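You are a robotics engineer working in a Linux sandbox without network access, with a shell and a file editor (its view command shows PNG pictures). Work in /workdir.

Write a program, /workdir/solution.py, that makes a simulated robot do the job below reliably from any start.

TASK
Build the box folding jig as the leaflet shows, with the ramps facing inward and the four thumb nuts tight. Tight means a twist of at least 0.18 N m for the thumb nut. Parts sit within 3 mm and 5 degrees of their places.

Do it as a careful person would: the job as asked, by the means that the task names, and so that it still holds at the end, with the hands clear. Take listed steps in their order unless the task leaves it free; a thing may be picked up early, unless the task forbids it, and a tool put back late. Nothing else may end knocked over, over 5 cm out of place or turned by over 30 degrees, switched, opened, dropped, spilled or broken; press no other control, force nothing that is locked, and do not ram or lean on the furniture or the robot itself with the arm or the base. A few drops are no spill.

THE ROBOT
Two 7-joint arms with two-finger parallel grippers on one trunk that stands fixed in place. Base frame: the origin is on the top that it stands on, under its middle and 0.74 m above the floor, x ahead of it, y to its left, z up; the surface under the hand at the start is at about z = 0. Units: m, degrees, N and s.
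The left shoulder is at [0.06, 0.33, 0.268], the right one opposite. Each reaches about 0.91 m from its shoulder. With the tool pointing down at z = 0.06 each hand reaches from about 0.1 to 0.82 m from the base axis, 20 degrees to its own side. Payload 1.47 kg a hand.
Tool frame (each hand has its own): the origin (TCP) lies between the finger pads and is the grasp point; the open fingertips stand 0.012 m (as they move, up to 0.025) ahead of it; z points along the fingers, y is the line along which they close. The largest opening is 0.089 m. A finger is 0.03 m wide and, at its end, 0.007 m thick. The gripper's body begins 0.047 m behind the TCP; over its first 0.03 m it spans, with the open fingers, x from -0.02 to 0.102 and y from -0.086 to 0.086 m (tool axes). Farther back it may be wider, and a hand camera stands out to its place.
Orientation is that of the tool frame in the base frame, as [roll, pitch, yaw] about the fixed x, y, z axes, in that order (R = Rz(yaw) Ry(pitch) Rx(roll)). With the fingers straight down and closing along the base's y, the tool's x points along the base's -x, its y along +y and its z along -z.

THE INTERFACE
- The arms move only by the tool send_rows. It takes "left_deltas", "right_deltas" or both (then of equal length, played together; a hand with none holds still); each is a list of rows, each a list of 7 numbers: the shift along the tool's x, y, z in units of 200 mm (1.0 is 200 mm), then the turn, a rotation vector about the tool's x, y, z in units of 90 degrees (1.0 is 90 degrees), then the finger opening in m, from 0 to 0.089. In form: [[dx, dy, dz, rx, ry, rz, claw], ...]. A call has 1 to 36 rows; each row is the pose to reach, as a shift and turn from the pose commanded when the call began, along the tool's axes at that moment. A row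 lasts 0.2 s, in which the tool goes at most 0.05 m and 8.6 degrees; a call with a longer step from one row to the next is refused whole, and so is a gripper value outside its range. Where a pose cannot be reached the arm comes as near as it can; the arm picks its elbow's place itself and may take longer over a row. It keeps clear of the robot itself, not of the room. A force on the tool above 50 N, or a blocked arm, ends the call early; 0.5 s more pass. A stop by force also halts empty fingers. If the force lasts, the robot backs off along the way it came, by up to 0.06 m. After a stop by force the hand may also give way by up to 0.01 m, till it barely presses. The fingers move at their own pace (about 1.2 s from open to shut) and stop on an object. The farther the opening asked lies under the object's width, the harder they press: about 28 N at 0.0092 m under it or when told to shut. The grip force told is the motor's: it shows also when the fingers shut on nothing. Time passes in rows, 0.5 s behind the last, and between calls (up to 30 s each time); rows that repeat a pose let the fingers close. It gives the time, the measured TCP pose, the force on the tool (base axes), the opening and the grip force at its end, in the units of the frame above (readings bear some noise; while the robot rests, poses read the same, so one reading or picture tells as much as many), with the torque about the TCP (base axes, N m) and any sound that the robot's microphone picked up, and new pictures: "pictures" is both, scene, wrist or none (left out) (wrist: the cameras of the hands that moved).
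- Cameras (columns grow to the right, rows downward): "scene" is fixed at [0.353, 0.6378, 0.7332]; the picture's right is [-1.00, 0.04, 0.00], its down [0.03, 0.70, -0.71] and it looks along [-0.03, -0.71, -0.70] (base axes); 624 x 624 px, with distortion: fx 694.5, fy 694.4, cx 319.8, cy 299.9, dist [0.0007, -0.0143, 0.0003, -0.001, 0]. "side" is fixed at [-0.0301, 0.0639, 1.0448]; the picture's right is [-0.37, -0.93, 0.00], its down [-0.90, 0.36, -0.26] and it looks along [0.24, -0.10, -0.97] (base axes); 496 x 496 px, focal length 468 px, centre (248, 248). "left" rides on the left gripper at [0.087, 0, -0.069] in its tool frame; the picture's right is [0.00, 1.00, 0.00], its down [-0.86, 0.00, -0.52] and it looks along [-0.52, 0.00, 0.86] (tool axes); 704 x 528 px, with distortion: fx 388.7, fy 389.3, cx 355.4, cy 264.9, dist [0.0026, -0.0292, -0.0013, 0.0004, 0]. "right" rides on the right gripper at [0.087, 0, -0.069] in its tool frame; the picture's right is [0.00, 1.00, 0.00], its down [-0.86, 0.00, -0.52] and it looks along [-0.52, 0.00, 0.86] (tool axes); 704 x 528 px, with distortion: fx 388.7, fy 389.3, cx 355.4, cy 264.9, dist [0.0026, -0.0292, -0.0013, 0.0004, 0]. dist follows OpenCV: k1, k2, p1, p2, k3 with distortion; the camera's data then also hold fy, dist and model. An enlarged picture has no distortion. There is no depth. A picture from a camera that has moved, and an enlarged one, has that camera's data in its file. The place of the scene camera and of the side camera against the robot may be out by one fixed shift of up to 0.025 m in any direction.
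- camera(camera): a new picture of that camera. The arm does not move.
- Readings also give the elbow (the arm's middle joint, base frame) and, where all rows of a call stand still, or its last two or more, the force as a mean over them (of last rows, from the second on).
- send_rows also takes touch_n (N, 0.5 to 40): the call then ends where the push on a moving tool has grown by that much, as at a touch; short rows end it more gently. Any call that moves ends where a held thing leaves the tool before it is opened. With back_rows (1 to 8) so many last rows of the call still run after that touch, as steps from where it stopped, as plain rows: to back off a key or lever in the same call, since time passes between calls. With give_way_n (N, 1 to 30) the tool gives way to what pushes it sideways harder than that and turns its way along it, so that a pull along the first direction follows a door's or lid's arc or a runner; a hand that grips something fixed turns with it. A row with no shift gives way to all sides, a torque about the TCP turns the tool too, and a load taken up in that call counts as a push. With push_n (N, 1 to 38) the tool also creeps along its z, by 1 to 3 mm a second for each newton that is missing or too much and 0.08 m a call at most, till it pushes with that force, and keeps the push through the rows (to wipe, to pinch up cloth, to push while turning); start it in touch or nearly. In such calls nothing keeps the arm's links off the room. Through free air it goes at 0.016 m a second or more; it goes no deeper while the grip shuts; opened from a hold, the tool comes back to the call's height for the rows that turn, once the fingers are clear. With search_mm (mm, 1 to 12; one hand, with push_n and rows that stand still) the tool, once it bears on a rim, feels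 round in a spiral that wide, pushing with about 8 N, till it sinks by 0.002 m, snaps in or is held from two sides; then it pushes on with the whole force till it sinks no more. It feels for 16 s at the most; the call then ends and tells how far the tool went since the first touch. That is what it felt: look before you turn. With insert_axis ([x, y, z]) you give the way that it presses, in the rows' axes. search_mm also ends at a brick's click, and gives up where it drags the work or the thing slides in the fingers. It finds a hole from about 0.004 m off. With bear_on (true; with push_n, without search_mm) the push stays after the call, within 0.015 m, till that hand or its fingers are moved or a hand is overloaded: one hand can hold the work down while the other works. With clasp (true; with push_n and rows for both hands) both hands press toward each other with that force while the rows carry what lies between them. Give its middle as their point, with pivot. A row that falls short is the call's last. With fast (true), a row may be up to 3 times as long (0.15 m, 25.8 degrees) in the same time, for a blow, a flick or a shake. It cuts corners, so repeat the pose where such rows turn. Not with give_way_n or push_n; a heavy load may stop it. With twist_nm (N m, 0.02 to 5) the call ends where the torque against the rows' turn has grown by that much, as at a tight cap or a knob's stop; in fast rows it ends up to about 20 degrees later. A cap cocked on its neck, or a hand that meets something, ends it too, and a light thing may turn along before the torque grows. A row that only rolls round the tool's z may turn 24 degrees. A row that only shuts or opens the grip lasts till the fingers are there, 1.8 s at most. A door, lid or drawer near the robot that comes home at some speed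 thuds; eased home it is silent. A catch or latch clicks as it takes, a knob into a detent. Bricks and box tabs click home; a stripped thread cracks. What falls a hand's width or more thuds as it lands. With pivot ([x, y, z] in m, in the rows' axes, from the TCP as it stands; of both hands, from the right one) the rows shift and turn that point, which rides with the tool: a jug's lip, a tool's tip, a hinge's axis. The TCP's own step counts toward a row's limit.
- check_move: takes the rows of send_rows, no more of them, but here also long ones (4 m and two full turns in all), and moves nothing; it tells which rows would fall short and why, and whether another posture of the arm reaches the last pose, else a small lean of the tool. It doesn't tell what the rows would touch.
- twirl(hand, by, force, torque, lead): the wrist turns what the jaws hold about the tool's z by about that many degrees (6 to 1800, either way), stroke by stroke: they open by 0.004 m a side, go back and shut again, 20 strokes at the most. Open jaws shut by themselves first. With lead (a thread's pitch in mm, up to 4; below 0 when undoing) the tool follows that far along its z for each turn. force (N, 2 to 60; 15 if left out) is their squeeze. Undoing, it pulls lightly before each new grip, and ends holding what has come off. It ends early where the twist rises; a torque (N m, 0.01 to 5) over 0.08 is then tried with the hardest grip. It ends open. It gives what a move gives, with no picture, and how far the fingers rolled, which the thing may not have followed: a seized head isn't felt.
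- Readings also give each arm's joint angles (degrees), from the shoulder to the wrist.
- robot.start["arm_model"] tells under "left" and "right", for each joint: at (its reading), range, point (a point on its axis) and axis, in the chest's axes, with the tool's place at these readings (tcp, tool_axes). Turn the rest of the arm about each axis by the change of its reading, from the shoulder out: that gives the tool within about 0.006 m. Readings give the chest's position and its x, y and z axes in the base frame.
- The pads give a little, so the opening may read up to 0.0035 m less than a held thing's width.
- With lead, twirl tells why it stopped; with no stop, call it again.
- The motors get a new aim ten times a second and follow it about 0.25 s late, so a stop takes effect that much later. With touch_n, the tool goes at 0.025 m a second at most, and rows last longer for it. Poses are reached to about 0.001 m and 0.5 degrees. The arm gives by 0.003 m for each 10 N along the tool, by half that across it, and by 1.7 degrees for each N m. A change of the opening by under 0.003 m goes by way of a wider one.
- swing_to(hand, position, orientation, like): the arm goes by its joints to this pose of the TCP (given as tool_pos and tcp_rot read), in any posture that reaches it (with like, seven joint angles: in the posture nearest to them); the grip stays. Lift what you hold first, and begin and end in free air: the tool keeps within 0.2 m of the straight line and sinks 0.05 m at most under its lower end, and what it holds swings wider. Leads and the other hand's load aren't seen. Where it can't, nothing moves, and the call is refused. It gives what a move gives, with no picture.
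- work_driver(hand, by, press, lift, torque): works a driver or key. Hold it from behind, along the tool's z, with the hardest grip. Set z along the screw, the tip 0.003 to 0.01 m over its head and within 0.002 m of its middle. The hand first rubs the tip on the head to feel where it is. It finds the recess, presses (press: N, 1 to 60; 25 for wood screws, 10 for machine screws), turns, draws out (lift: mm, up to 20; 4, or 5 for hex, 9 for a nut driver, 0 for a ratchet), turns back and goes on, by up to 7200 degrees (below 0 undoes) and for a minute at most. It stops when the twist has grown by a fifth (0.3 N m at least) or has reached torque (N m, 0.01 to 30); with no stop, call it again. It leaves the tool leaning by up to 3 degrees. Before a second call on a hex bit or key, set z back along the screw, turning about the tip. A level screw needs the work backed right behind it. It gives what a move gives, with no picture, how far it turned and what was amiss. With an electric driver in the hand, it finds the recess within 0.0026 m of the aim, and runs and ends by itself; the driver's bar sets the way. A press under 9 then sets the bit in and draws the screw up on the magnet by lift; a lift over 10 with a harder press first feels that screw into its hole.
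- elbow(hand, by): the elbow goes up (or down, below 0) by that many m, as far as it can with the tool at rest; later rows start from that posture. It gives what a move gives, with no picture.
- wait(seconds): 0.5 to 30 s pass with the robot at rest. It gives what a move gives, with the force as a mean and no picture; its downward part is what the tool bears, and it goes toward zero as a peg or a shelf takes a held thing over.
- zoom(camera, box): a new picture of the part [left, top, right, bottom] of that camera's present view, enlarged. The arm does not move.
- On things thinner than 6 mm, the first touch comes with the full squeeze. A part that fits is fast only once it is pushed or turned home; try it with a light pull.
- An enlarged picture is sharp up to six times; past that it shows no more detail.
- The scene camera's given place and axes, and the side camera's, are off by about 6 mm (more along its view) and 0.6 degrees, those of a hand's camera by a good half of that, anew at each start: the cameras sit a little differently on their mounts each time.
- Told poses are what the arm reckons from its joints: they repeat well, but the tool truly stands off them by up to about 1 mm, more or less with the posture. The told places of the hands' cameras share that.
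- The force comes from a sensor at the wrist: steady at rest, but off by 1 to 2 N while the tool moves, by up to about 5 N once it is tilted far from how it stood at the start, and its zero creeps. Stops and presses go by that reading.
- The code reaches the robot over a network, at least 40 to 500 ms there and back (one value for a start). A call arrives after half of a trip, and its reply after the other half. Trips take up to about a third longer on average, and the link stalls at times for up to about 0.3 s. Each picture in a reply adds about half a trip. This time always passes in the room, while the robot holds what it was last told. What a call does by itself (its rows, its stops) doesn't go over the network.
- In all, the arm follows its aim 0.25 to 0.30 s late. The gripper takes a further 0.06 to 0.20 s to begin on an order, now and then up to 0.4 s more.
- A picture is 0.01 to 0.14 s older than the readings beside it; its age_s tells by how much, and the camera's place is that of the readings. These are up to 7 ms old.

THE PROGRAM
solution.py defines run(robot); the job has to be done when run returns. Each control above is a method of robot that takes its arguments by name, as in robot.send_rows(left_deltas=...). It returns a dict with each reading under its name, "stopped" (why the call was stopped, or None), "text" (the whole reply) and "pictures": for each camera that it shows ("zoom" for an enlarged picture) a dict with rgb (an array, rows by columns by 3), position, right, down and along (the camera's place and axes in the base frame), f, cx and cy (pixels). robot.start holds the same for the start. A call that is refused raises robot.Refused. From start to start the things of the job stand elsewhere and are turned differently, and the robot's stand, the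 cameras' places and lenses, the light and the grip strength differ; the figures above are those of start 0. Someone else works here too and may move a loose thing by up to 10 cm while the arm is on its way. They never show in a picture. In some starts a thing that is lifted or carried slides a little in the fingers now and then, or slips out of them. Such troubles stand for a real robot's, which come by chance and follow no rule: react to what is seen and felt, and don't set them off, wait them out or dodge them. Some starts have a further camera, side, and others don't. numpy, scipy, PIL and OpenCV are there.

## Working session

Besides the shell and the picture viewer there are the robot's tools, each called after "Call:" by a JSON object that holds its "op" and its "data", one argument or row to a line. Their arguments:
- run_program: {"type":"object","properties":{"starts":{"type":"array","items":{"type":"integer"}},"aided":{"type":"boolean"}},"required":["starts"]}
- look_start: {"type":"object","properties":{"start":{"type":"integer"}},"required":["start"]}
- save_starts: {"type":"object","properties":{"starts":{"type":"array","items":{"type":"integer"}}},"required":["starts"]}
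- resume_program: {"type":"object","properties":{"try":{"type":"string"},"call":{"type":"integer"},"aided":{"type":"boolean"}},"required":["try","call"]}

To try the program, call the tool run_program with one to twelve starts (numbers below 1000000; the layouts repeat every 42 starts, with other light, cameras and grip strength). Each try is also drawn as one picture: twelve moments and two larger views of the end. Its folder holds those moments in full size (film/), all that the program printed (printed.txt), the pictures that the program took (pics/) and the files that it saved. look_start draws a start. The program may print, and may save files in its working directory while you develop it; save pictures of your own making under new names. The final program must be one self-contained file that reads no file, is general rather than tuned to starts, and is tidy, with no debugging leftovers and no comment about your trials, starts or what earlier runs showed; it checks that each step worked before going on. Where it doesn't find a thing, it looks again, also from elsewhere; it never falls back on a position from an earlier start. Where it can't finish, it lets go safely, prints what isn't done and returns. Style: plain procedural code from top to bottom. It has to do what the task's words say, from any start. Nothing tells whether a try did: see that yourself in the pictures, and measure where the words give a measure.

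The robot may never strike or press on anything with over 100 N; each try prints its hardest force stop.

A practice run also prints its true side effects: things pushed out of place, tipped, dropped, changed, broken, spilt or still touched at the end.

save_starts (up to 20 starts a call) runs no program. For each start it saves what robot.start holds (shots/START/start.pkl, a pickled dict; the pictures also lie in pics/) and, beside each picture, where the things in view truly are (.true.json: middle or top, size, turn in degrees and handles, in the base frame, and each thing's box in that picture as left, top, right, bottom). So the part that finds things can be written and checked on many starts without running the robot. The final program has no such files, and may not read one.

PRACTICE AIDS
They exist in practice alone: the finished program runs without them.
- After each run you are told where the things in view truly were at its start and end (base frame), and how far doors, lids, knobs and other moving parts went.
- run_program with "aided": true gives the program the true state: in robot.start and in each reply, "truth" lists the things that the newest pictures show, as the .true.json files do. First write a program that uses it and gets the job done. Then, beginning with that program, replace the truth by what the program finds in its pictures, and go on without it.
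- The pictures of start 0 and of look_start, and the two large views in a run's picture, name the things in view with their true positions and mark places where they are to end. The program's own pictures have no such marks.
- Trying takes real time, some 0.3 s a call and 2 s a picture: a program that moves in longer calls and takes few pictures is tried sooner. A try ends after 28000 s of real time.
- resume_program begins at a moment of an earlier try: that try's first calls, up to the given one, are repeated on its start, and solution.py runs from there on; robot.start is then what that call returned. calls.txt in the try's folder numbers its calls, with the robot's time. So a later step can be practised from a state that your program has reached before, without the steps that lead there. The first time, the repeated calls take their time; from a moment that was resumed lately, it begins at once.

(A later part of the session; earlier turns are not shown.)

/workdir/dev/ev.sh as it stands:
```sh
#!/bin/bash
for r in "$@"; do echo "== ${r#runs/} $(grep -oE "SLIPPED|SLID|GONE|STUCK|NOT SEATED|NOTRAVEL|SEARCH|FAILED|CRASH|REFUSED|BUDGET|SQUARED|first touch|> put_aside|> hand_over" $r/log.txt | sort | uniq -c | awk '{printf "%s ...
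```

Call:
{"op": "run_program", "data": {
  "starts": [101,49,50,54,57,62,63,69,75,80,82,83]
}}

```text
start 101: the program ran to its end; ended at 1717 s after 453 calls; force stops 0; side effects: none; picture: runs/028_start101/film.png
truly, at the start (base frame, m): jig base middle [0.298, -0.22, 0.036], turned -90.0 degrees; long fence middle [0.416, 0.042, 0.034], turned -92.0 degrees; short fence middle [0.348, 0.045, 0.03], turned -92.0 degrees; long fence middle [0.28, 0.047, 0.034], turned -92.0 degrees; short fence middle [0.166, 0.045, 0.029], turned 8.0 degrees; corner clamp middle [0.458, -0.576, 0.014], turned -8.0 degrees; corner clamp middle [0.221, -0.465, 0.014], turned -13.0 degrees; corner clamp middle [0.084, -0.492, 0.006], turned -124.0 degrees; corner clamp middle [0.102, -0.606, 0.006], turned -176.0 degrees; thumb nut middle [0.247, -0.401, 0.015], turned -79.0 degrees; thumb nut middle [0.545, -0.477, 0.007], turned -83.0 degrees; thumb nut middle [0.38, -0.598, 0.007], turned 96.0 degrees; thumb nut middle [0.192, -0.379, 0.012], turned 4.0 degrees; jig leaflet middle [0.573, -0.21, 0.133], turned -92.0 degrees; fence board middle [0.314, 0.046, 0.004], turned -92.0 degrees; red t-shirt middle [0.04, -0.943, 0.011], its own corners (two of the hem, then the upper outer ends) [[0.068, -1.053, 0.013], [-0.007, -1.052, 0.007], [-0.026, -0.973, 0.009], [0.104, -0.972, 0.011]], the middle of its top edge [0.045, -1.055, 0.009], 29% lying open
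truly, at the end (base frame, m): jig base middle [0.295, -0.219, 0.036], turned -89.0 degrees; long fence middle [0.373, -0.218, 0.054], turned -89.0 degrees; short fence middle [0.294, -0.122, 0.05], turned 1.0 degrees; long fence middle [0.218, -0.221, 0.054], turned 91.0 degrees; short fence middle [0.297, -0.318, 0.05], turned -179.0 degrees; corner clamp middle [0.231, -0.307, 0.05], turned -178.0 degrees; corner clamp middle [0.228, -0.134, 0.05], turned 91.0 degrees; corner clamp middle [0.36, -0.132, 0.05], turned 1.0 degrees; corner clamp middle [0.364, -0.304, 0.05], turned -89.0 degrees; thumb nut middle [0.374, -0.116, 0.063], turned 26.0 degrees; thumb nut middle [0.378, -0.318, 0.063], turned -39.0 degrees; thumb nut middle [0.212, -0.12, 0.063], turned 97.0 degrees; thumb nut middle [0.217, -0.322, 0.063], turned 42.0 degrees; clamp board middle [0.318, -0.475, 0.004], turned -90.0 degrees
The jig is built and its four thumb nuts are tight.

start 49: the program ran to its end; ended at 1438 s after 390 calls; force stops 0; side effects: none; picture: runs/028_start49/film.png
truly, at the start (base frame, m): jig base middle [0.348, 0.13, 0.036], turned -90.0 degrees; long fence middle [0.47, 0.385, 0.034], turned -90.0 degrees; short fence middle [0.359, 0.336, 0.03], turned 63.0 degrees; long fence middle [0.24, 0.434, 0.034], turned 174.0 degrees; short fence middle [0.138, 0.138, 0.022], turned -9.0 degrees; corner clamp middle [0.507, -0.139, 0.014], turned -21.0 degrees; corner clamp middle [0.391, -0.096, 0.014], turned 167.0 degrees; corner clamp middle [0.162, -0.204, 0.006], turned -25.0 degrees; corner clamp middle [0.155, -0.108, 0.006], turned -46.0 degrees; thumb nut middle [0.401, -0.31, 0.007], turned -9.0 degrees; thumb nut middle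 [0.509, -0.242, 0.007], turned 21.0 degrees; thumb nut middle [0.266, -0.128, 0.015], turned -171.0 degrees; thumb nut middle [0.419, -0.251, 0.007], turned -28.0 degrees; clamp board middle [0.368, -0.125, 0.004], turned -90.0 degrees; jig leaflet middle [0.635, 0.123, 0.133], turned -90.0 degrees; fence board middle [0.368, 0.385, 0.004], turned -90.0 degrees
truly, at the end (base frame, m): jig base middle [0.348, 0.129, 0.036], turned -90.0 degrees; long fence middle [0.426, 0.129, 0.054], turned -90.0 degrees; short fence middle [0.348, 0.227, 0.05], turned 0.0 degrees; long fence middle [0.269, 0.13, 0.054], turned 90.0 degrees; short fence middle [0.348, 0.031, 0.05], turned -180.0 degrees; corner clamp middle [0.414, 0.043, 0.05], turned -90.0 degrees; corner clamp middle [0.281, 0.043, 0.05], turned 180.0 degrees; corner clamp middle [0.282, 0.216, 0.05], turned 90.0 degrees; corner clamp middle [0.414, 0.215, 0.05], turned 0.0 degrees; thumb nut middle [0.429, 0.23, 0.063], turned 179.0 degrees; thumb nut middle [0.267, 0.231, 0.063], turned 117.0 degrees; thumb nut middle [0.267, 0.029, 0.063], turned -174.0 degrees; thumb nut middle [0.429, 0.028, 0.063], turned 2.0 degrees; yellow t-shirt middle [0.3, -0.593, 0.011], its own corners (two of the hem, then the upper outer ends) [[0.328, -0.703, 0.013], [0.253, -0.702, 0.007], [0.234, -0.623, 0.009], [0.364, -0.622, 0.011]], the middle of its top edge [0.305, -0.704, 0.009], 28% lying open; fence board middle [0.368, 0.385, 0.004], turned -90.0 degrees; red t-shirt middle [0.09, -0.593, 0.011], its own corners (two of the hem, then the upper outer ends) [[0.118, -0.703, 0.013], [0.043, -0.702, 0.007], [0.024, -0.623, 0.009], [0.154, -0.622, 0.011]], the middle of its top edge [0.095, -0.705, 0.009], 29% lying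 open
The jig is built and its four thumb nuts are tight.

start 50: the program ran to its end; ended at 1310 s after 360 calls; force stops 0; side effects: none; picture: runs/028_start50/film.png
truly, at the start (base frame, m): jig base middle [0.348, -0.12, 0.036], turned -90.0 degrees; long fence middle [0.507, 0.186, 0.034], turned 76.0 degrees; short fence middle [0.267, 0.221, 0.03], turned -20.0 degrees; long fence middle [0.132, -0.167, 0.026], turned -87.0 degrees; short fence middle [0.261, 0.09, 0.03], turned 125.0 degrees; corner clamp middle [0.444, -0.559, 0.006], turned -37.0 degrees; corner clamp middle [0.313, -0.415, 0.014], turned -41.0 degrees; corner clamp middle [0.649, -0.429, 0.006], turned 138.0 degrees; corner clamp middle [0.307, -0.313, 0.014], turned -36.0 degrees; thumb nut middle [0.466, -0.293, 0.015], turned -10.0 degrees; thumb nut middle [0.474, -0.442, 0.015], turned -64.0 degrees; thumb nut middle [0.192, -0.266, 0.007], turned -24.0 degrees; thumb nut middle [0.335, -0.519, 0.007], turned 173.0 degrees; jig leaflet middle [0.617, -0.127, 0.133], turned -89.0 degrees; clamp board middle [0.368, -0.375, 0.004], turned -90.0 degrees; fence board middle [0.368, 0.135, 0.004], turned -90.0 degrees
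truly, at the end (base frame, m): jig base middle [0.348, -0.12, 0.036], turned -90.0 degrees; long fence middle [0.27, -0.12, 0.054], turned 90.0 degrees; short fence middle [0.348, -0.022, 0.05], turned 0.0 degrees; long fence middle [0.426, -0.12, 0.054], turned -90.0 degrees; short fence middle [0.348, -0.218, 0.05], turned 180.0 degrees; corner clamp middle [0.415, -0.033, 0.05], turned 0.0 degrees; corner clamp middle [0.414, -0.206, 0.05], turned -90.0 degrees; corner clamp middle [0.282, -0.034, 0.05], turned 90.0 degrees; corner clamp middle [0.281, -0.207, 0.05], turned 180.0 degrees; thumb nut middle [0.429, -0.221, 0.063], turned -28.0 degrees; thumb nut middle [0.267, -0.019, 0.063], turned 69.0 degrees; thumb nut middle [0.267, -0.221, 0.063], turned -73.0 degrees; thumb nut middle [0.429, -0.019, 0.063], turned -134.0 degrees; clamp board middle [0.368, -0.375, 0.004], turned -90.0 degrees
The jig is built and its four thumb nuts are tight.

start 54: the program ran to its end; ended at 1417 s after 395 calls; force stops 0; side effects: none; picture: runs/028_start54/film.png
truly, at the start (base frame, m): jig base middle [0.348, 0.03, 0.036], turned -90.0 degrees; long fence middle [0.467, 0.302, 0.034], turned -88.0 degrees; short fence middle [0.399, 0.3, 0.03], turned -88.0 degrees; long fence middle [0.325, 0.341, 0.034], turned 93.0 degrees; short fence middle [0.221, 0.281, 0.03], turned 155.0 degrees; corner clamp middle [0.17, -0.216, 0.006], turned 79.0 degrees; corner clamp middle [0.334, -0.376, 0.006], turned 113.0 degrees; corner clamp middle [0.44, -0.361, 0.006], turned 1.0 degrees; corner clamp middle [0.27, -0.256, 0.014], turned 116.0 degrees; thumb nut middle [0.336, -0.307, 0.015], turned -2.0 degrees; thumb nut middle [0.433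, -0.181, 0.015], turned -153.0 degrees; thumb nut middle [0.168, -0.143, 0.007], turned 167.0 degrees; thumb nut middle [0.496, -0.268, 0.015], turned 150.0 degrees; clamp board middle [0.368, -0.225, 0.004], turned -90.0 degrees; jig leaflet middle [0.622, 0.04, 0.133], turned -93.0 degrees; fence board middle [0.365, 0.299, 0.004], turned -88.0 degrees
truly, at the end (base frame, m): jig base middle [0.348, 0.029, 0.036], turned -90.0 degrees; long fence middle [0.426, 0.03, 0.054], turned -90.0 degrees; short fence middle [0.348, -0.069, 0.05], turned -180.0 degrees; long fence middle [0.27, 0.03, 0.054], turned 90.0 degrees; short fence middle [0.347, 0.127, 0.05], turned 0.0 degrees; corner clamp middle [0.281, 0.115, 0.05], turned 90.0 degrees; corner clamp middle [0.415, -0.057, 0.05], turned -90.0 degrees; corner clamp middle [0.414, 0.116, 0.05], turned 1.0 degrees; corner clamp middle [0.282, -0.058, 0.05], turned 180.0 degrees; thumb nut middle [0.266, 0.13, 0.063], turned 29.0 degrees; thumb nut middle [0.429, -0.072, 0.063], turned -166.0 degrees; thumb nut middle [0.428, 0.13, 0.063], turned 164.0 degrees; thumb nut middle [0.267, -0.072, 0.063], turned -151.0 degrees; yellow t-shirt middle [0.3, -0.693, 0.011], its own corners (two of the hem, then the upper outer ends) [[0.328, -0.803, 0.013], [0.253, -0.802, 0.007], [0.234, -0.723, 0.009], [0.364, -0.722, 0.011]], the middle of its top edge [0.305, -0.804, 0.009], 28% lying open; fence board middle [0.365, 0.299, 0.004], turned -88.0 degrees; red t-shirt middle [0.09, -0.693, 0.011], its own corners (two of the hem, then the upper outer ends) [[0.118, -0.803, 0.013], [0.043, -0.802, 0.007], [0.024, -0.723, 0.009], [0.154, -0.722, 0.011]], the middle of its top edge [0.095, -0.805, 0.009], 29% lying open
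The jig is built and its four thumb nuts are tight.

start 57: the program ran to its end; ended at 1570 s after 389 calls; force stops 0; side effects: none; picture: runs/028_start57/film.png
truly, at the start (base frame, m): jig base middle [0.312, -0.238, 0.036], turned -89.0 degrees; long fence middle [0.45, 0.042, 0.034], turned -93.0 degrees; short fence middle [0.382, 0.045, 0.03], turned -93.0 degrees; long fence middle [0.314, 0.048, 0.034], turned -93.0 degrees; short fence middle [0.163, -0.013, 0.027], turned 145.0 degrees; corner clamp middle [0.445, -0.541, 0.014], turned 150.0 degrees; corner clamp middle [0.347, -0.469, 0.014], turned -6.0 degrees; corner clamp middle [0.223, -0.637, 0.006], turned -9.0 degrees; corner clamp middle [0.252, -0.504, 0.014], turned -106.0 degrees; thumb nut middle [0.469, -0.339, 0.007], turned -12.0 degrees; thumb nut middle [0.546, -0.562, 0.007], turned 21.0 degrees; thumb nut middle [0.33, -0.667, 0.007], turned 67.0 degrees; thumb nut middle [0.446, -0.429, 0.015], turned 1.0 degrees; red t-shirt middle [0.09, -0.943, 0.011], its own corners (two of the hem, then the upper outer ends) [[0.118, -1.053, 0.013], [0.042, -1.052, 0.007], [0.024, -0.973, 0.009], [0.153, -0.972, 0.011]], the middle of its top edge [0.095, -1.055, 0.009], 29% lying open; yellow t-shirt middle [0.3, -0.943, 0.011], its own corners (two of the hem, then the upper outer ends) [[0.328, -1.053, 0.013], [0.252, -1.052, 0.007], [0.234, -0.973, 0.009], [0.363, -0.972, 0.011]], the middle of its top edge [0.305, -1.055, 0.009], 28% lying open; fence board middle [0.348, 0.046, 0.004], turned -93.0 degrees
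truly, at the end (base frame, m): jig base middle [0.312, -0.238, 0.036], turned -89.0 degrees; long fence middle [0.234, -0.239, 0.054], turned 91.0 degrees; short fence middle [0.314, -0.335, 0.05], turned -179.0 degrees; long fence middle [0.389, -0.236, 0.054], turned -89.0 degrees; short fence middle [0.31, -0.14, 0.05], turned 1.0 degrees; corner clamp middle [0.247, -0.325, 0.05], turned -179.0 degrees; corner clamp middle [0.245, -0.152, 0.05], turned 91.0 degrees; corner clamp middle [0.377, -0.15, 0.05], turned 1.0 degrees; corner clamp middle [0.379, -0.323, 0.05], turned -89.0 degrees; thumb nut middle [0.229, -0.138, 0.063], turned -27.0 degrees; thumb nut middle [0.391, -0.135, 0.063], turned 66.0 degrees; thumb nut middle [0.232, -0.34, 0.063], turned 142.0 degrees; thumb nut middle [0.394, -0.337, 0.063], turned 15.0 degrees; clamp board middle [0.368, -0.475, 0.004], turned -90.0 degrees
The jig is built and its four thumb nuts are tight.

start 62: the program ran to its end; ended at 1484 s after 463 calls; force stops 0; side effects: none; picture: runs/028_start62/film.png
truly, at the start (base frame, m): jig base middle [0.348, 0.03, 0.036], turned -90.0 degrees; long fence middle [0.461, 0.276, 0.034], turned -95.0 degrees; short fence middle [0.354, 0.332, 0.03], turned -165.0 degrees; long fence middle [0.25, 0.231, 0.034], turned 21.0 degrees; short fence middle [0.228, 0.352, 0.03], turned 85.0 degrees; corner clamp middle [0.283, -0.396, 0.006], turned -3.0 degrees; corner clamp middle [0.178, -0.167, 0.011], turned -145.0 degrees; corner clamp middle [0.307, -0.26, 0.014], turned -89.0 degrees; corner clamp middle [0.568, -0.317, 0.006], turned -179.0 degrees; thumb nut middle [0.391, -0.353, 0.007], turned 92.0 degrees; thumb nut middle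 [0.448, -0.2, 0.015], turned -176.0 degrees; thumb nut middle [0.384, -0.203, 0.015], turned -79.0 degrees; thumb nut middle [0.151, -0.051, 0.007], turned 27.0 degrees; clamp board middle [0.34, -0.215, 0.004], turned -89.0 degrees; fence board middle [0.36, 0.286, 0.004], turned -95.0 degrees; jig leaflet middle [0.633, -0.023, 0.133], turned -90.0 degrees
truly, at the end (base frame, m): jig base middle [0.348, 0.029, 0.036], turned -90.0 degrees; long fence middle [0.425, 0.03, 0.054], turned -90.0 degrees; short fence middle [0.348, -0.069, 0.05], turned -179.0 degrees; long fence middle [0.27, 0.029, 0.054], turned 90.0 degrees; short fence middle [0.348, 0.128, 0.05], turned 0.0 degrees; corner clamp middle [0.281, 0.115, 0.05], turned 90.0 degrees; corner clamp middle [0.415, 0.115, 0.05], turned 0.0 degrees; corner clamp middle [0.281, -0.057, 0.05], turned 180.0 degrees; corner clamp middle [0.414, -0.057, 0.05], turned -90.0 degrees; thumb nut middle [0.429, -0.072, 0.063], turned 150.0 degrees; thumb nut middle [0.267, -0.072, 0.063], turned -164.0 degrees; thumb nut middle [0.267, 0.13, 0.063], turned -51.0 degrees; thumb nut middle [0.429, 0.13, 0.063], turned -80.0 degrees; yellow t-shirt middle [0.3, -0.693, 0.011], its own corners (two of the hem, then the upper outer ends) [[0.328, -0.803, 0.013], [0.253, -0.802, 0.007], [0.234, -0.723, 0.009], [0.364, -0.722, 0.011]], the middle of its top edge [0.305, -0.804, 0.009], 28% lying open; fence board middle [0.36, 0.286, 0.004], turned -95.0 degrees; red t-shirt middle [0.09, -0.693, 0.011], its own corners (two of the hem, then the upper outer ends) [[0.118, -0.803, 0.013], [0.043, -0.802, 0.007], [0.024, -0.723, 0.009], [0.154, -0.722, 0.011]], the middle of its top edge [0.095, -0.805, 0.009], 29% lying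 open
The jig is built and its four thumb nuts are tight.

start 63: the program ran to its end; ended at 1421 s after 359 calls; force stops 0; side effects: none; picture: runs/028_start63/film.png
truly, at the start (base frame, m): jig base middle [0.348, 0.03, 0.036], turned -90.0 degrees; long fence middle [0.613, 0.337, 0.026], turned 152.0 degrees; short fence middle [0.217, 0.329, 0.029], turned 131.0 degrees; long fence middle [0.334, 0.285, 0.034], turned -90.0 degrees; short fence middle [0.112, 0.136, 0.022], turned -125.0 degrees; corner clamp middle [0.373, -0.371, 0.006], turned -53.0 degrees; corner clamp middle [0.435, -0.252, 0.014], turned 37.0 degrees; corner clamp middle [0.286, -0.365, 0.006], turned -170.0 degrees; corner clamp middle [0.143, -0.145, 0.006], turned 43.0 degrees; thumb nut middle [0.386, -0.157, 0.015], turned 96.0 degrees; thumb nut middle [0.455, -0.422, 0.007], turned -78.0 degrees; thumb nut middle [0.143, 0.035, 0.007], turned -31.0 degrees; thumb nut middle [0.303, -0.259, 0.015], turned -51.0 degrees; clamp board middle [0.368, -0.225, 0.004], turned -90.0 degrees; jig leaflet middle [0.608, 0.03, 0.133], turned -90.0 degrees; fence board middle [0.368, 0.285, 0.004], turned -90.0 degrees
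truly, at the end (base frame, m): jig base middle [0.347, 0.029, 0.036], turned -90.0 degrees; long fence middle [0.269, 0.029, 0.054], turned 90.0 degrees; short fence middle [0.346, 0.127, 0.05], turned -1.0 degrees; long fence middle [0.426, 0.028, 0.054], turned -90.0 degrees; short fence middle [0.347, -0.069, 0.05], turned -180.0 degrees; corner clamp middle [0.282, -0.057, 0.05], turned 180.0 degrees; corner clamp middle [0.413, 0.116, 0.05], turned 0.0 degrees; corner clamp middle [0.414, -0.057, 0.05], turned -90.0 degrees; corner clamp middle [0.282, 0.115, 0.05], turned 90.0 degrees; thumb nut middle [0.428, -0.072, 0.063], turned 95.0 degrees; thumb nut middle [0.428, 0.13, 0.063], turned -22.0 degrees; thumb nut middle [0.266, -0.072, 0.063], turned -63.0 degrees; thumb nut middle [0.266, 0.13, 0.063], turned -21.0 degrees; yellow t-shirt middle [0.3, -0.693, 0.011], its own corners (two of the hem, then the upper outer ends) [[0.328, -0.803, 0.013], [0.252, -0.802, 0.007], [0.234, -0.723, 0.009], [0.363, -0.722, 0.011]], the middle of its top edge [0.305, -0.805, 0.009], 28% lying open; fence board middle [0.368, 0.285, 0.004], turned -90.0 degrees; red t-shirt middle [0.09, -0.693, 0.011], its own corners (two of the hem, then the upper outer ends) [[0.118, -0.803, 0.013], [0.042, -0.802, 0.007], [0.024, -0.723, 0.009], [0.153, -0.722, 0.011]], the middle of its top edge [0.095, -0.805, 0.009], 29% lying open
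The jig is built and its four thumb nuts are tight.

start 69: the program ran to its end; ended at 1505 s after 398 calls; force stops 0; side effects: none; picture: runs/028_start69/film.png
truly, at the start (base frame, m): jig base middle [0.348, -0.17, 0.036], turned -90.0 degrees; long fence middle [0.545, 0.128, 0.031], turned 17.0 degrees; short fence middle [0.35, 0.045, 0.03], turned -70.0 degrees; long fence middle [0.189, 0.14, 0.026], turned -93.0 degrees; short fence middle [0.173, 0.014, 0.026], turned 0.0 degrees; corner clamp middle [0.395, -0.46, 0.014], turned 175.0 degrees; corner clamp middle [0.149, -0.496, 0.006], turned -9.0 degrees; corner clamp middle [0.66, -0.404, 0.006], turned 176.0 degrees; corner clamp middle [0.206, -0.394, 0.01], turned 90.0 degrees; thumb nut middle [0.318, -0.491, 0.015], turned 40.0 degrees; thumb nut middle [0.425, -0.372, 0.015], turned -167.0 degrees; thumb nut middle [0.171, -0.167, 0.007], turned -153.0 degrees; thumb nut middle [0.559, -0.562, 0.007], turned -157.0 degrees; fence board middle [0.356, 0.1, 0.004], turned -89.0 degrees; jig leaflet middle [0.624, -0.137, 0.133], turned -92.0 degrees; clamp board middle [0.368, -0.425, 0.004], turned -90.0 degrees
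truly, at the end (base frame, m): jig base middle [0.347, -0.17, 0.036], turned -90.0 degrees; long fence middle [0.27, -0.169, 0.054], turned 90.0 degrees; short fence middle [0.347, -0.268, 0.05], turned 180.0 degrees; long fence middle [0.425, -0.17, 0.054], turned -90.0 degrees; short fence middle [0.348, -0.072, 0.05], turned 0.0 degrees; corner clamp middle [0.414, -0.256, 0.05], turned -91.0 degrees; corner clamp middle [0.281, -0.084, 0.05], turned 90.0 degrees; corner clamp middle [0.413, -0.085, 0.05], turned -1.0 degrees; corner clamp middle [0.281, -0.257, 0.05], turned 179.0 degrees; thumb nut middle [0.429, -0.07, 0.063], turned 86.0 degrees; thumb nut middle [0.428, -0.272, 0.063], turned -151.0 degrees; thumb nut middle [0.267, -0.069, 0.063], turned -154.0 degrees; thumb nut middle [0.266, -0.271, 0.063], turned 155.0 degrees; clamp board middle [0.368, -0.425, 0.004], turned -90.0 degrees
The jig is built and its four thumb nuts are tight.

start 75: the program ran to its end; ended at 1293 s after 362 calls; force stops 0; side effects: none; picture: runs/028_start75/film.png
truly, at the start (base frame, m): jig base middle [0.348, 0.03, 0.036], turned -90.0 degrees; long fence middle [0.528, 0.369, 0.031], turned 68.0 degrees; short fence middle [0.43, 0.373, 0.03], turned 86.0 degrees; long fence middle [0.334, 0.285, 0.034], turned -90.0 degrees; short fence middle [0.197, 0.248, 0.027], turned -154.0 degrees; corner clamp middle [0.409, -0.384, 0.006], turned 178.0 degrees; corner clamp middle [0.457, -0.198, 0.014], turned -32.0 degrees; corner clamp middle [0.223, -0.38, 0.006], turned -169.0 degrees; corner clamp middle [0.166, -0.052, 0.006], turned 19.0 degrees; thumb nut middle [0.38, -0.307, 0.015], turned -80.0 degrees; thumb nut middle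 [0.186, -0.234, 0.007], turned 173.0 degrees; thumb nut middle [0.572, -0.305, 0.007], turned -104.0 degrees; thumb nut middle [0.337, -0.184, 0.015], turned -159.0 degrees; clamp board middle [0.368, -0.225, 0.004], turned -90.0 degrees; jig leaflet middle [0.627, 0.006, 0.133], turned -91.0 degrees; fence board middle [0.368, 0.285, 0.004], turned -90.0 degrees
truly, at the end (base frame, m): jig base middle [0.348, 0.03, 0.036], turned -90.0 degrees; long fence middle [0.27, 0.03, 0.054], turned 90.0 degrees; short fence middle [0.349, 0.127, 0.05], turned 0.0 degrees; long fence middle [0.426, 0.029, 0.054], turned -90.0 degrees; short fence middle [0.348, -0.069, 0.05], turned -180.0 degrees; corner clamp middle [0.415, -0.056, 0.05], turned -91.0 degrees; corner clamp middle [0.415, 0.117, 0.05], turned 0.0 degrees; corner clamp middle [0.282, -0.057, 0.05], turned 180.0 degrees; corner clamp middle [0.282, 0.116, 0.05], turned 90.0 degrees; thumb nut middle [0.429, -0.071, 0.063], turned -66.0 degrees; thumb nut middle [0.429, 0.131, 0.063], turned -106.0 degrees; thumb nut middle [0.267, -0.071, 0.063], turned -76.0 degrees; thumb nut middle [0.267, 0.131, 0.063], turned -103.0 degrees; yellow t-shirt middle [0.3, -0.693, 0.011], its own corners (two of the hem, then the upper outer ends) [[0.328, -0.803, 0.013], [0.253, -0.802, 0.007], [0.234, -0.723, 0.009], [0.364, -0.722, 0.011]], the middle of its top edge [0.305, -0.804, 0.009], 28% lying open; fence board middle [0.368, 0.285, 0.004], turned -90.0 degrees; red t-shirt middle [0.09, -0.693, 0.011], its own corners (two of the hem, then the upper outer ends) [[0.118, -0.803, 0.013], [0.043, -0.802, 0.007], [0.024, -0.723, 0.009], [0.154, -0.722, 0.011]], the middle of its top edge [0.095, -0.805, 0.009],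 29% lying open
The jig is built and its four thumb nuts are tight.

start 80: the program ran to its end; ended at 1351 s after 331 calls; force stops 0; side effects: none; picture: runs/028_start80/film.png
truly, at the start (base frame, m): jig base middle [0.348, 0.13, 0.036], turned -90.0 degrees; long fence middle [0.573, 0.456, 0.026], turned 56.0 degrees; short fence middle [0.433, 0.349, 0.03], turned -79.0 degrees; long fence middle [0.334, 0.385, 0.034], turned -90.0 degrees; short fence middle [0.234, 0.391, 0.03], turned 67.0 degrees; corner clamp middle [0.445, -0.046, 0.014], turned -80.0 degrees; corner clamp middle [0.341, -0.11, 0.014], turned 74.0 degrees; corner clamp middle [0.598, -0.174, 0.006], turned 10.0 degrees; corner clamp middle [0.423, -0.27, 0.006], turned -59.0 degrees; thumb nut middle [0.184, -0.113, 0.007], turned 73.0 degrees; thumb nut middle [0.126, 0.013, 0.007], turned 112.0 degrees; thumb nut middle [0.146, -0.187, 0.007], turned 71.0 degrees; thumb nut middle [0.287, -0.225, 0.01], turned 172.0 degrees; clamp board middle [0.368, -0.125, 0.004], turned -90.0 degrees; jig leaflet middle [0.617, 0.126, 0.133], turned -88.0 degrees; fence board middle [0.368, 0.385, 0.004], turned -90.0 degrees
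truly, at the end (base frame, m): jig base middle [0.347, 0.13, 0.036], turned -90.0 degrees; long fence middle [0.425, 0.13, 0.054], turned -90.0 degrees; short fence middle [0.348, 0.032, 0.05], turned 180.0 degrees; long fence middle [0.27, 0.13, 0.054], turned 90.0 degrees; short fence middle [0.348, 0.228, 0.05], turned 0.0 degrees; corner clamp middle [0.281, 0.045, 0.05], turned 180.0 degrees; corner clamp middle [0.281, 0.216, 0.05], turned 90.0 degrees; corner clamp middle [0.413, 0.216, 0.05], turned 0.0 degrees; corner clamp middle [0.414, 0.044, 0.05], turned -90.0 degrees; thumb nut middle [0.266, 0.231, 0.063], turned 29.0 degrees; thumb nut middle [0.266, 0.029, 0.063], turned 92.0 degrees; thumb nut middle [0.428, 0.231, 0.063], turned 159.0 degrees; thumb nut middle [0.428, 0.029, 0.063], turned -144.0 degrees; yellow t-shirt middle [0.3, -0.593, 0.011], its own corners (two of the hem, then the upper outer ends) [[0.328, -0.703, 0.013], [0.252, -0.702, 0.007], [0.234, -0.623, 0.009], [0.363, -0.622, 0.011]], the middle of its top edge [0.305, -0.705, 0.009], 28% lying open; fence board middle [0.368, 0.385, 0.004], turned -90.0 degrees; red t-shirt middle [0.09, -0.593, 0.011], its own corners (two of the hem, then the upper outer ends) [[0.118, -0.703, 0.013], [0.042, -0.702, 0.007], [0.024, -0.623, 0.009], [0.153, -0.622, 0.011]], the middle of its top edge [0.095, -0.705, 0.009], 29% lying open
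The jig is built and its four thumb nuts are tight.

start 82: the program ran to its end; ended at 1366 s after 366 calls; force stops 0; side effects: none; picture: runs/028_start82/film.png
truly, at the start (base frame, m): jig base middle [0.348, 0.13, 0.036], turned -90.0 degrees; long fence middle [0.454, 0.399, 0.034], turned -90.0 degrees; short fence middle [0.386, 0.399, 0.03], turned -90.0 degrees; long fence middle [0.309, 0.445, 0.034], turned -90.0 degrees; short fence middle [0.186, 0.423, 0.027], turned 133.0 degrees; corner clamp middle [0.386, -0.285, 0.006], turned -29.0 degrees; corner clamp middle [0.078, -0.082, 0.006], turned -31.0 degrees; corner clamp middle [0.575, -0.131, 0.006], turned 57.0 degrees; corner clamp middle [0.355, -0.064, 0.014], turned 35.0 degrees; thumb nut middle [0.581, -0.222, 0.007], turned -104.0 degrees; thumb nut middle [0.159, 0.025, 0.007], turned -63.0 degrees; thumb nut middle [0.184, -0.211, 0.007], turned -100.0 degrees; thumb nut middle [0.505, -0.269, 0.007], turned -127.0 degrees; jig leaflet middle [0.621, 0.145, 0.133], turned -90.0 degrees; clamp board middle [0.368, -0.125, 0.004], turned -90.0 degrees; fence board middle [0.352, 0.399, 0.004], turned -90.0 degrees
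truly, at the end (base frame, m): jig base middle [0.348, 0.13, 0.036], turned -90.0 degrees; long fence middle [0.426, 0.13, 0.054], turned -90.0 degrees; short fence middle [0.348, 0.031, 0.05], turned 180.0 degrees; long fence middle [0.27, 0.129, 0.054], turned 90.0 degrees; short fence middle [0.348, 0.228, 0.05], turned 0.0 degrees; corner clamp middle [0.283, 0.044, 0.05], turned 180.0 degrees; corner clamp middle [0.415, 0.216, 0.05], turned 0.0 degrees; corner clamp middle [0.415, 0.044, 0.05], turned -90.0 degrees; corner clamp middle [0.282, 0.216, 0.05], turned 90.0 degrees; thumb nut middle [0.429, 0.231, 0.063], turned -76.0 degrees; thumb nut middle [0.267, 0.231, 0.063], turned -139.0 degrees; thumb nut middle [0.267, 0.029, 0.063], turned -88.0 degrees; thumb nut middle [0.429, 0.029, 0.063], turned -100.0 degrees; yellow t-shirt middle [0.3, -0.593, 0.011], its own corners (two of the hem, then the upper outer ends) [[0.328, -0.703, 0.013], [0.253, -0.702, 0.007], [0.234, -0.623, 0.009], [0.364, -0.622, 0.011]], the middle of its top edge [0.305, -0.704, 0.009], 28% lying open; fence board middle [0.352, 0.399, 0.004], turned -90.0 degrees; red t-shirt middle [0.09, -0.593, 0.011], its own corners (two of the hem, then the upper outer ends) [[0.118, -0.703, 0.013], [0.043, -0.702, 0.007], [0.024, -0.623, 0.009], [0.154, -0.622, 0.011]], the middle of its top edge [0.095, -0.705, 0.009], 29% lying open
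The jig is built and its four thumb nuts are tight.

start 83: the program ran to its end; ended at 1334 s after 369 calls; force stops 0; side effects: none; picture: runs/028_start83/film.png
truly, at the start (base frame, m): jig base middle [0.348, 0.03, 0.036], turned -90.0 degrees; long fence middle [0.458, 0.286, 0.034], turned -90.0 degrees; short fence middle [0.592, 0.321, 0.022], turned -14.0 degrees; long fence middle [0.342, 0.265, 0.034], turned 38.0 degrees; short fence middle [0.222, 0.382, 0.029], turned 115.0 degrees; corner clamp middle [0.531, -0.33, 0.006], turned -88.0 degrees; corner clamp middle [0.343, -0.191, 0.014], turned -99.0 degrees; corner clamp middle [0.422, -0.274, 0.014], turned -34.0 degrees; corner clamp middle [0.234, -0.323, 0.013], turned -65.0 degrees; thumb nut middle [0.321, -0.351, 0.007], turned -17.0 degrees; thumb nut middle [0.548, -0.243, 0.007], turned 19.0 degrees; thumb nut middle [0.129, -0.066, 0.007], turned -112.0 degrees; thumb nut middle [0.132, -0.153, 0.007], turned 51.0 degrees; jig leaflet middle [0.627, 0.027, 0.133], turned -90.0 degrees; clamp board middle [0.368, -0.225, 0.004], turned -90.0 degrees; fence board middle [0.356, 0.285, 0.004], turned -90.0 degrees
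truly, at the end (base frame, m): jig base middle [0.347, 0.03, 0.036], turned -90.0 degrees; long fence middle [0.425, 0.03, 0.054], turned -90.0 degrees; short fence middle [0.348, 0.127, 0.05], turned 0.0 degrees; long fence middle [0.269, 0.03, 0.054], turned 90.0 degrees; short fence middle [0.347, -0.068, 0.05], turned -180.0 degrees; corner clamp middle [0.414, 0.116, 0.05], turned 0.0 degrees; corner clamp middle [0.413, -0.056, 0.05], turned -90.0 degrees; corner clamp middle [0.281, 0.117, 0.05], turned 90.0 degrees; corner clamp middle [0.281, -0.056, 0.05], turned 178.0 degrees; thumb nut middle [0.266, 0.131, 0.063], turned 29.0 degrees; thumb nut middle [0.428, -0.071, 0.063], turned 47.0 degrees; thumb nut middle [0.266, -0.071, 0.063], turned -131.0 degrees; thumb nut middle [0.428, 0.131, 0.063], turned 80.0 degrees; yellow t-shirt middle [0.3, -0.693, 0.011], its own corners (two of the hem, then the upper outer ends) [[0.328, -0.803, 0.013], [0.253, -0.802, 0.007], [0.234, -0.723, 0.009], [0.364, -0.722, 0.011]], the middle of its top edge [0.305, -0.804, 0.009], 28% lying open; fence board middle [0.356, 0.285, 0.004], turned -90.0 degrees; red t-shirt middle [0.09, -0.693, 0.011], its own corners (two of the hem, then the upper outer ends) [[0.118, -0.803, 0.013], [0.043, -0.802, 0.007], [0.024, -0.723, 0.009], [0.154, -0.722, 0.011]], the middle of its top edge [0.095, -0.805, 0.009], 29% lying open
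The jig is built and its four thumb nuts are tight.
```

```bash
cd /workdir; cp -r src /tmp/src028; dev/ev.sh runs/028_*; cat /tmp/mc1.txt; grep -nE "^>|SLID|SLIPPED|STUCK|FAILED|NOT|GONE|SQUARED" runs/028_start101/log.txt | cut -c1-110 | tail -n +14
```

```text
== 028_start101 >hand_over:1 >put_aside:2 REFUSED:3 firsttouch:2  END 2169
== 028_start49 >put_aside:1 REFUSED:1 SEARCH:1 SLID:3 SLIPPED:1 firsttouch:1  END 1843
== 028_start50 SEARCH:1 SLIPPED:1  END 1806
== 028_start54 >put_aside:1 FAILED:1 GONE:1 REFUSED:2 SLID:2 STUCK:1 firsttouch:1  END 1846
== 028_start57 REFUSED:1  END 2026
== 028_start62 NOTSEATED:5 REFUSED:1 firsttouch:1  END 1916
== 028_start63 FAILED:1 GONE:1 firsttouch:1  END 1797
== 028_start69 >put_aside:1 FAILED:1 GONE:1 REFUSED:1 SEARCH:2 SLID:5 firsttouch:7  END 1916
== 028_start75 REFUSED:2  END 1639
== 028_start80  END 1723
== 028_start82 >put_aside:1 REFUSED:1 SLID:1  END 1754
== 028_start83 SLID:2 firsttouch:2  END 1715
0 nut [ 562. -278.] 2 NONE
0 nut [ 718. -310.] -17 NONE
11 clamp [ 192. -290.] -116 NONE
11 clamp [ 184. -281.] -107 NONE
14 clamp [ 206. -185.] -146 NONE
17 nut [ 112. -397.] 2 NONE
19 long fence [603.  79.] 6 NONE
23 nut [ 121. -270.] -4 NONE
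24 short fence [112. 444.] -120 33
24 short fence [ 88. 226.] -165 NONE
24 clamp [ 61. -31.] -65 NONE
25 clamp [ 166. -308.] -73 NONE
28 short fence [213. 195.] 85 NONE
29 short fence [138. 387.] -69 NONE
30 nut [ 219. -268.] -10 NONE
245:> fit_in_place cl[ 100.3 -606.3   76.3] y-175 t0 in r
263:> pick_up cl[  82.2 -492.8    6. ] y-125 t0 right cost 9.2 grip 0.0
278:> fit_in_place cl[  82.1 -492.6   76.5] y-124 t1 in r
303:> pick_up cl[ 456.7 -576.4   13.2] y-9 t15 right cost 13.8 grip 2.0
316:> fit_in_place cl[ 466.6 -567.8   82.1] y-9 t18 in r
342:> inspect ['clamp']
359:> pick_up nu[ 543.4 -478.6    7. ] y-0 t0 right cost 1.5 grip 0.0
372:> fit_in_place nu[ 542.7 -478.2   77.8] y-75 t1 in r
391:> tighten nu[ 377.2 -319.5   71.2] y-14 t0 seat2
410:> pick_up nu[ 245.8 -402.1   15. ] y-0 t0 right cost 8.0 grip 0.0
423:> fit_in_place nu[ 244.4 -402.1   85.6] y-90 t0 in r
448:> tighten nu[ 373.4 -118.8   70.9] y31 t0 seat3
467:> pick_up nu[ 378.2 -598.2    7. ] y0 t0 right cost 1.2 grip 0.0
479:> fit_in_place nu[ 377.2 -598.1   76.9] y-75 t0 in r
499:> tighten nu[ 211.5 -120.2   70.9] y-59 t0 seat0
518:> pick_up nu[ 190.6 -379.4   12.4] y-0 t38 right cost 37.0 grip 7.5
531:> put_aside nu[ 189.2 -379.    83.5] y-90 t38 in r
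532:> hand_over nu[ 189.2 -379.    83.5] y-90 t38 in r
533:> put_aside nu[ 189.2 -379.    83.5] y-90 t38 in r
542:> pick_up nu[360.2   0.3  24.8] y138 t90 right cost 14.8 grip 4.5
555:> fit_in_place nu[361.4  -1.   90. ] y91 t92 in r
577:> tighten nu[ 213.1 -322.3   70.8] y-44 t0 seat1
649:> inspect ['nut']
670:> inspect ['long fence', 'short fence', 'clamp', 'nut']
```

```bash
cd /workdir && sed -n 528,650p runs/028_start101/log.txt | cut -c1-200 | grep -v "send_ r t=1[4-6]" | head -90
```

```text
#341 send_ r t=1138.8 [189.8, -383.8, 102.8] [179.4, -36.2, 90.8] F [0.2, -1.0, -0.5] Tz 0.01 w 29.6   [1551]
#342 camera right [1.0/1552]
  < hold q0.80 [ 0.9 -0.7 -0. ] 0.8
> put_aside nu[ 189.2 -379.    83.5] y-90 t38 in r
> hand_over nu[ 189.2 -379.    83.5] y-90 t38 in r
> put_aside nu[ 189.2 -379.    83.5] y-90 t38 in r
#343 swing r t=1146.0 [286.8, -397.7, 219.4] [-172.4, -16.8, 94.7] F [-0.1, 0.0, -0.7] Tz 0.0 w 29.6 q [-18, -34, -8, 148, 7, 81, -121] off 1  [1564]
#344 swing r t=1147.6 [352.8, -302.6, 369.3] [-180.0, 0.0, 97.0] F [-0.1, 0.1, -1.1] Tz 0.0 w 29.6 q [6, -35, -1, 125, 0, 90, -91] off 0  [1565]
#345 swing r t=1149.6 [360.8, 11.9, 107.6] [179.9, 15.8, 90.8] F [-1.0, -0.2, -1.3] Tz 0.04 w 29.6 q [54, 15, -1, 117, -11, 60, -31] off 1  [1567]
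#346 camera right [1.0/1568]
  < hold q0.71 [ 0.7  0.2 -0.8] 1.1
#347 send_ r t=1154.7 [360.6, 12.0, 39.7] [-180.0, 16.9, 90.9] F [-0.2, 0.2, 0.1] Tz 0.02 w 29.6  !["stopped in row 20 (right hand): the force on the tool changed by as much as was asked; the commande
#348 send_ r t=1156.2 [360.6, 12.0, 39.6] [-180.0, 16.9, 90.9] F [-0.2, 0.2, -0.5] Tz 0.01 w 36.8   [1576]
#349 send_ r t=1157.8 [360.3, 11.8, 110.0] [-180.0, 16.8, 90.9] F [-0.3, 0.7, -0.8] Tz 0.01 w 36.8   [1577]
> pick_up nu[360.2   0.3  24.8] y138 t90 right cost 14.8 grip 4.5
#350 send_ r t=1159.9 [360.4, 11.7, 109.8] [-180.0, 16.9, 90.9] F [-0.1, 0.8, -0.5] Tz 0.01 w 45.5   [1579]
#351 swing r t=1164.1 [360.0, 17.2, 169.5] [-179.9, -45.1, -89.5] F [-0.3, 0.5, -0.9] Tz 0.03 w 45.5 q [90, 39, -40, 86, -4, 98, 139] off 2  [1582]
#352 swing r t=1165.0 [360.2, 16.7, 109.7] [179.9, -45.2, -89.3] F [-0.2, 0.8, -0.9] Tz 0.04 w 45.5 q [90, 44, -39, 89, -1, 91, 140] off 1  [1583]
#353 camera right [1.0/1584]
  < locate nu loose q0.86 [-0.9  2.4 -1.6 -0.2 -0.   0. ]
  < look_again nu[362.6  -1.2  22.5] y114 t90
#354 send_ r t=1167.0 [362.6, 15.1, 107.5] [-180.0, -45.1, -89.3] F [-0.2, 1.1, -1.0] Tz 0.02 w 45.5   [1587]
#355 send_ r t=1170.6 [362.7, 15.1, 37.5] [-180.0, -45.1, -89.3] F [-0.4, 0.6, -0.7] Tz 0.06 w 45.5   [1589]
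#356 send_ r t=1172.2 [362.7, 15.1, 37.6] [-180.0, -45.1, -89.3] F [-0.3, 0.5, -0.5] Tz 0.04 w 28.7   [1591]
#357 send_ r t=1173.8 [362.3, 15.5, 107.5] [-180.0, -45.1, -89.3] F [-0.1, 0.7, -1.5] Tz 0.01 w 28.7   [1593]
#358 camera right [1.1/1595]
  < hold q0.79 [-1.9  1.1  1.5] 2.0
> fit_in_place nu[361.4  -1.   90. ] y91 t92 in r
#359 swing r t=1176.0 [406.5, -69.8, 169.9] [161.0, -27.4, -82.6] F [-0.2, 0.6, -1.4] Tz 0.06 w 28.7 q [67, 24, -29, 98, -1, 91, 124] off 0  [1598]
#360 swing r t=1177.5 [422.5, -162.1, 246.1] [159.8, -9.1, -82.0] F [-0.4, 0.8, -1.2] Tz 0.05 w 28.7 q [46, 5, -21, 107, -1, 90, 109] off 1  [1599]
#361 swing r t=1179.2 [353.2, -329.9, 368.5] [180.0, -0.2, -77.5] F [0.1, 0.1, -0.9] Tz 0.0 w 28.7 q [1, -35, 0, 125, 0, 90, 78] off 0  [1601]
#362 swing r t=1180.6 [307.1, -349.2, 242.0] [168.4, 20.8, -61.4] F [0.3, 0.2, -0.6] Tz 0.02 w 28.7 q [-10, -25, -1, 138, 7, 90, 46] off 0  [1602]
#363 swing r t=1182.0 [228.8, -334.3, 157.2] [-179.6, 46.9, -43.8] F [0.0, 0.0, -0.7] Tz 0.0 w 28.7 q [-20, -16, -4, 150, 14, 90, 15] off 1  [1604]
#364 camera right [1.5/1605]
  < hold q0.88 [ 0.2 -0.  -0.5] 0.8
  < fit base s0.76 [ 0.4 -0.5 -0.3 -0.2]
#365 send_ r t=1184.4 [228.3, -333.3, 104.4] [-179.6, 46.3, -43.7] F [0.0, -0.5, -0.8] Tz -0.03 w 28.7   [1608]
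#366 camera right [1.0/1609]
  < hold q0.87 [-0.3  0.2 -0. ] 0.1
  < fit base s0.65 [0.7 1.3 0.  0. ]
#367 send_ r t=1187.2 [227.2, -332.8, 86.5] [-179.6, 46.3, -43.7] F [-0.2, -0.1, 0.4] Tz -0.02 w 28.7  !["stopped in row 8 (right hand): the force on the tool changed by as much as was asked; the comm
  < sink_onto ok [ 0.1 -0.2 -0.2]
#368 camera right [1.0/1614]
  < hold q0.86 [ 0.5 -0.2 -0.6] 0.4
#369 send_ r t=1189.1 [227.2, -332.8, 86.5] [-179.6, 46.3, -43.7] F [0.0, -0.1, -0.1] Tz 0.0 w 36.5   [1617]
#370 send_ r t=1190.7 [227.3, -332.1, 156.8] [-179.6, 46.2, -43.7] F [0.0, 0.0, -0.6] Tz 0.0 w 36.5   [1618]
#371 camera right [1.0/1619]
  < fit base s0.69 [-0.9  0.7 -0.2  0.1]
  < locate nu seat q0.83 [ 2.6  1.4  0.4 -0.1 -0.1  0. ]
> tighten nu[ 213.1 -322.3   70.8] y-44 t0 seat1
#372 send_ r t=1192.5 [227.3, -332.2, 156.7] [-179.7, 46.3, -43.7] F [0.0, 0.0, -0.3] Tz 0.0 w 42.3   [1621]
#373 swing r t=1194.8 [500.5, -328.2, 237.6] [-125.9, -12.7, -54.3] F [0.3, -1.2, 0.4] Tz 0.14 w 42.3 q [14, -26, -16, 154, 87, 18, -34] off 1  [1623]
#374 swing r t=1197.1 [213.2, -322.2, 155.9] [-179.8, 0.1, -59.1] F [-0.2, 0.4, 0.1] Tz 0.01 w 42.3 q [51, -36, -31, 157, 159, -56, -84] off 0  [1624]
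#375 camera right [1.0/1625]
  < fit base s0.75 [ 0.6 -2.5 -0.   0.1]
  < locate cl seat q0.58 [-0.6  1.1  0.1 -0.1 -0.   0.7]
#376 send_ r t=1201.1 [215.9, -321.8, 86.1] [-179.9, 0.2, -59.1] F [-0.1, 0.2, -0.2] Tz 0.0 w 42.3   [1628]
#377 twirl r t=1215.9 [216.9, -322.1, 85.5] [-179.9, 0.3, -73.2] F [-0.1, 0.2, -0.1] Tz 0.0 w 44.7  !['fingers rolled: 75.0', 'strokes: 2'] [1646]
#378 send_ r t=1217.3 [216.1, -321.8, 86.3] [-180.0, 0.0, -58.9] F [0.0, 0.2, -0.2] Tz 0.0 w 41.5   [1647]
#379 twirl r t=1232.0 [216.6, -321.6, 86.0] [-179.8, 0.1, -72.9] F [0.1, 0.2, -0.3] Tz 0.01 w 44.1  !['fingers rolled: 75.0', 'strokes: 2'] [1662]
#380 send_ r t=1233.2 [215.9, -321.9, 86.2] [179.8, 0.0, -58.6] F [-0.3, 0.2, -0.3] Tz 0.0 w 42.0   [1663]
#381 twirl r t=1248.0 [216.8, -321.7, 85.9] [179.9, 0.2, -72.5] F [0.0, 0.3, -0.4] Tz 0.0 w 44.7  !['fingers rolled: 75.0', 'strokes: 2'] [1680]
#382 send_ r t=1249.2 [216.4, -321.7, 86.0] [179.8, 0.1, -59.0] F [-0.1, 0.1, -0.2] Tz 0.0 w 41.5   [1681]
#383 twirl r t=1263.9 [216.7, -322.3, 85.6] [179.9, 0.2, -73.2] F [-0.2, 0.1, 0.0] Tz 0.0 w 44.1  !['fingers rolled: 75.0', 'strokes: 2'] [1696]
#384 send_ r t=1265.4 [215.8, -322.4, 85.5] [179.7, -0.2, -58.9] F [0.0, 0.3, -0.4] Tz 0.0 w 41.5   [1697]
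#385 twirl r t=1280.1 [217.0, -322.0, 85.2] [179.9, 0.0, -72.8] F [-0.2, 0.0, -0.4] Tz 0.0 w 44.7  !['fingers rolled: 75.0', 'strokes: 2'] [1712]
#386 send_ r t=1281.9 [214.9, -322.2, 86.3] [179.9, 0.0, -59.1] F [0.0, 0.2, 0.0] Tz 0.0 w 41.5   [1713]
#387 twirl r t=1296.6 [216.9, -321.6, 86.1] [-179.9, 0.3, -73.1] F [-0.4, 0.1, -0.1] Tz 0.0 w 44.1  !['fingers rolled: 75.0', 'strokes: 2'] [1729]
#388 send_ r t=1298.6 [215.6, -321.6, 86.2] [-179.9, -0.1, -58.8] F [0.0, 0.1, -0.1] Tz 0.0 w 42.0   [1730]
#389 twirl r t=1313.3 [216.5, -321.5, 85.8] [-179.9, -0.1, -72.9] F [-0.1, 0.2, -0.3] Tz 0.0 w 44.7  !['fingers rolled: 75.0', 'strokes: 2'] [1744]
#390 send_ r t=1314.5 [216.5, -322.6, 85.7] [-179.9, 0.0, -58.9] F [0.0, 0.1, -0.2] Tz 0.0 w 41.5   [1745]
#391 twirl r t=1329.3 [216.5, -321.6, 85.5] [-180.0, 0.3, -73.0] F [-0.1, 0.0, -0.1] Tz 0.0 w 44.1  !['fingers rolled: 75.0', 'strokes: 2'] [1760]
#392 send_ r t=1331.2 [216.5, -322.6, 85.7] [179.9, 0.0, -59.1] F [0.0, 0.1, -0.1] Tz 0.0 w 42.0   [1773]
#393 twirl r t=1346.0 [216.6, -321.2, 85.5] [180.0, 0.1, -72.8] F [0.0, 0.2, -0.4] Tz 0.01 w 44.7  !['fingers rolled: 75.0', 'strokes: 2'] [1799]
#394 send_ r t=1347.2 [216.4, -322.1, 86.5] [179.7, -0.3, -59.0] F [-0.3, 0.0, -0.3] Tz 0.01 w 41.5   [1799]
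#395 twirl r t=1361.9 [217.1, -322.1, 86.1] [179.6, -0.4, -72.8] F [-0.1, 0.0, -0.4] Tz 0.0 w 44.1  !['fingers rolled: 75.0', 'strokes: 2'] [1814]
#396 send_ r t=1363.1 [215.5, -321.2, 86.1] [180.0, 0.2, -59.1] F [-0.3, 0.3, -0.2] Tz 0.0 w 42.0   [1815]
#397 twirl r t=1377.9 [216.6, -321.9, 85.8] [-179.6, 0.0, -73.1] F [-0.3, 0.0, -0.3] Tz 0.0 w 44.7  !['fingers rolled: 75.0', 'strokes: 2'] [1830]
#398 send_ r t=1379.3 [215.7, -321.2, 85.9] [-180.0, 0.1, -58.9] F [-0.1, 0.1, -0.1] Tz 0.0 w 41.5   [1831]
#399 twirl r t=1394.0 [216.7, -322.0, 85.7] [179.9, 0.4, -73.0] F [0.0, 0.3, -0.2] Tz 0.0 w 44.1  !['fingers rolled: 75.0', 'strokes: 2'] [1846]
#400 send_ r t=1395.5 [215.9, -322.2, 85.7] [180.0, -0.1, -59.2] F [-0.1, -0.1, 0.0] Tz 0.0 w 42.0   [1847]
#401 twirl r t=1410.2 [216.6, -322.0, 85.4] [-180.0, -0.1, -73.1] F [-0.5, 0.1, 0.0] Tz 0.0 w 44.7  !['fingers rolled: 75.0', 'strokes: 2'] [1864]
#403 twirl r t=1426.0 [216.9, -322.1, 86.0] [-180.0, -0.1, -73.0] F [0.0, 0.2, 0.1] Tz 0.0 w 44.4  !['fingers rolled: 75.0', 'strokes: 2'] [1880]
#405 twirl r t=1442.8 [216.8, -321.8, 85.5] [-179.9, 0.2, -72.7] F [-0.2, 0.1, 0.0] Tz 0.0 w 44.7  !['fingers rolled: 75.0', 'strokes: 2'] [1897]
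#407 twirl r t=1458.8 [216.8, -322.0, 85.9] [-179.8, 0.0, -72.6] F [-0.2, 0.3, 0.1] Tz 0.0 w 44.4  !['fingers rolled: 75.0', 'strokes: 2'] [1914]
#409 twirl r t=1475.2 [216.7, -322.2, 85.6] [-179.7, -0.1, -72.8] F [-0.2, 0.1, 0.0] Tz -0.01 w 44.7  !['fingers rolled: 75.0', 'strokes: 2'] [1931]
#411 twirl r t=1491.2 [216.8, -322.0, 85.4] [-179.6, 0.2, -73.0] F [-0.2, 0.4, -0.1] Tz -0.01 w 44.4  !['fingers rolled: 75.0', 'strokes: 2'] [1948]
#413 twirl r t=1507.7 [216.9, -321.9, 85.7] [179.9, 0.5, -73.1] F [-0.1, 0.4, 0.0] Tz -0.01 w 45.2  !['fingers rolled: 75.0', 'strokes: 2'] [1963]
#415 twirl r t=1523.8 [216.7, -321.8, 85.4] [-180.0, 0.0, -72.5] F [-0.2, 0.4, -0.1] Tz -0.01 w 44.4  !['fingers rolled: 75.0', 'strokes: 2'] [1978]
#417 twirl r t=1540.1 [216.8, -322.1, 86.5] [-179.9, 0.2, -73.1] F [-0.2, 0.5, -0.2] Tz -0.01 w 45.2  !['fingers rolled: 75.0', 'strokes: 2'] [1994]
```

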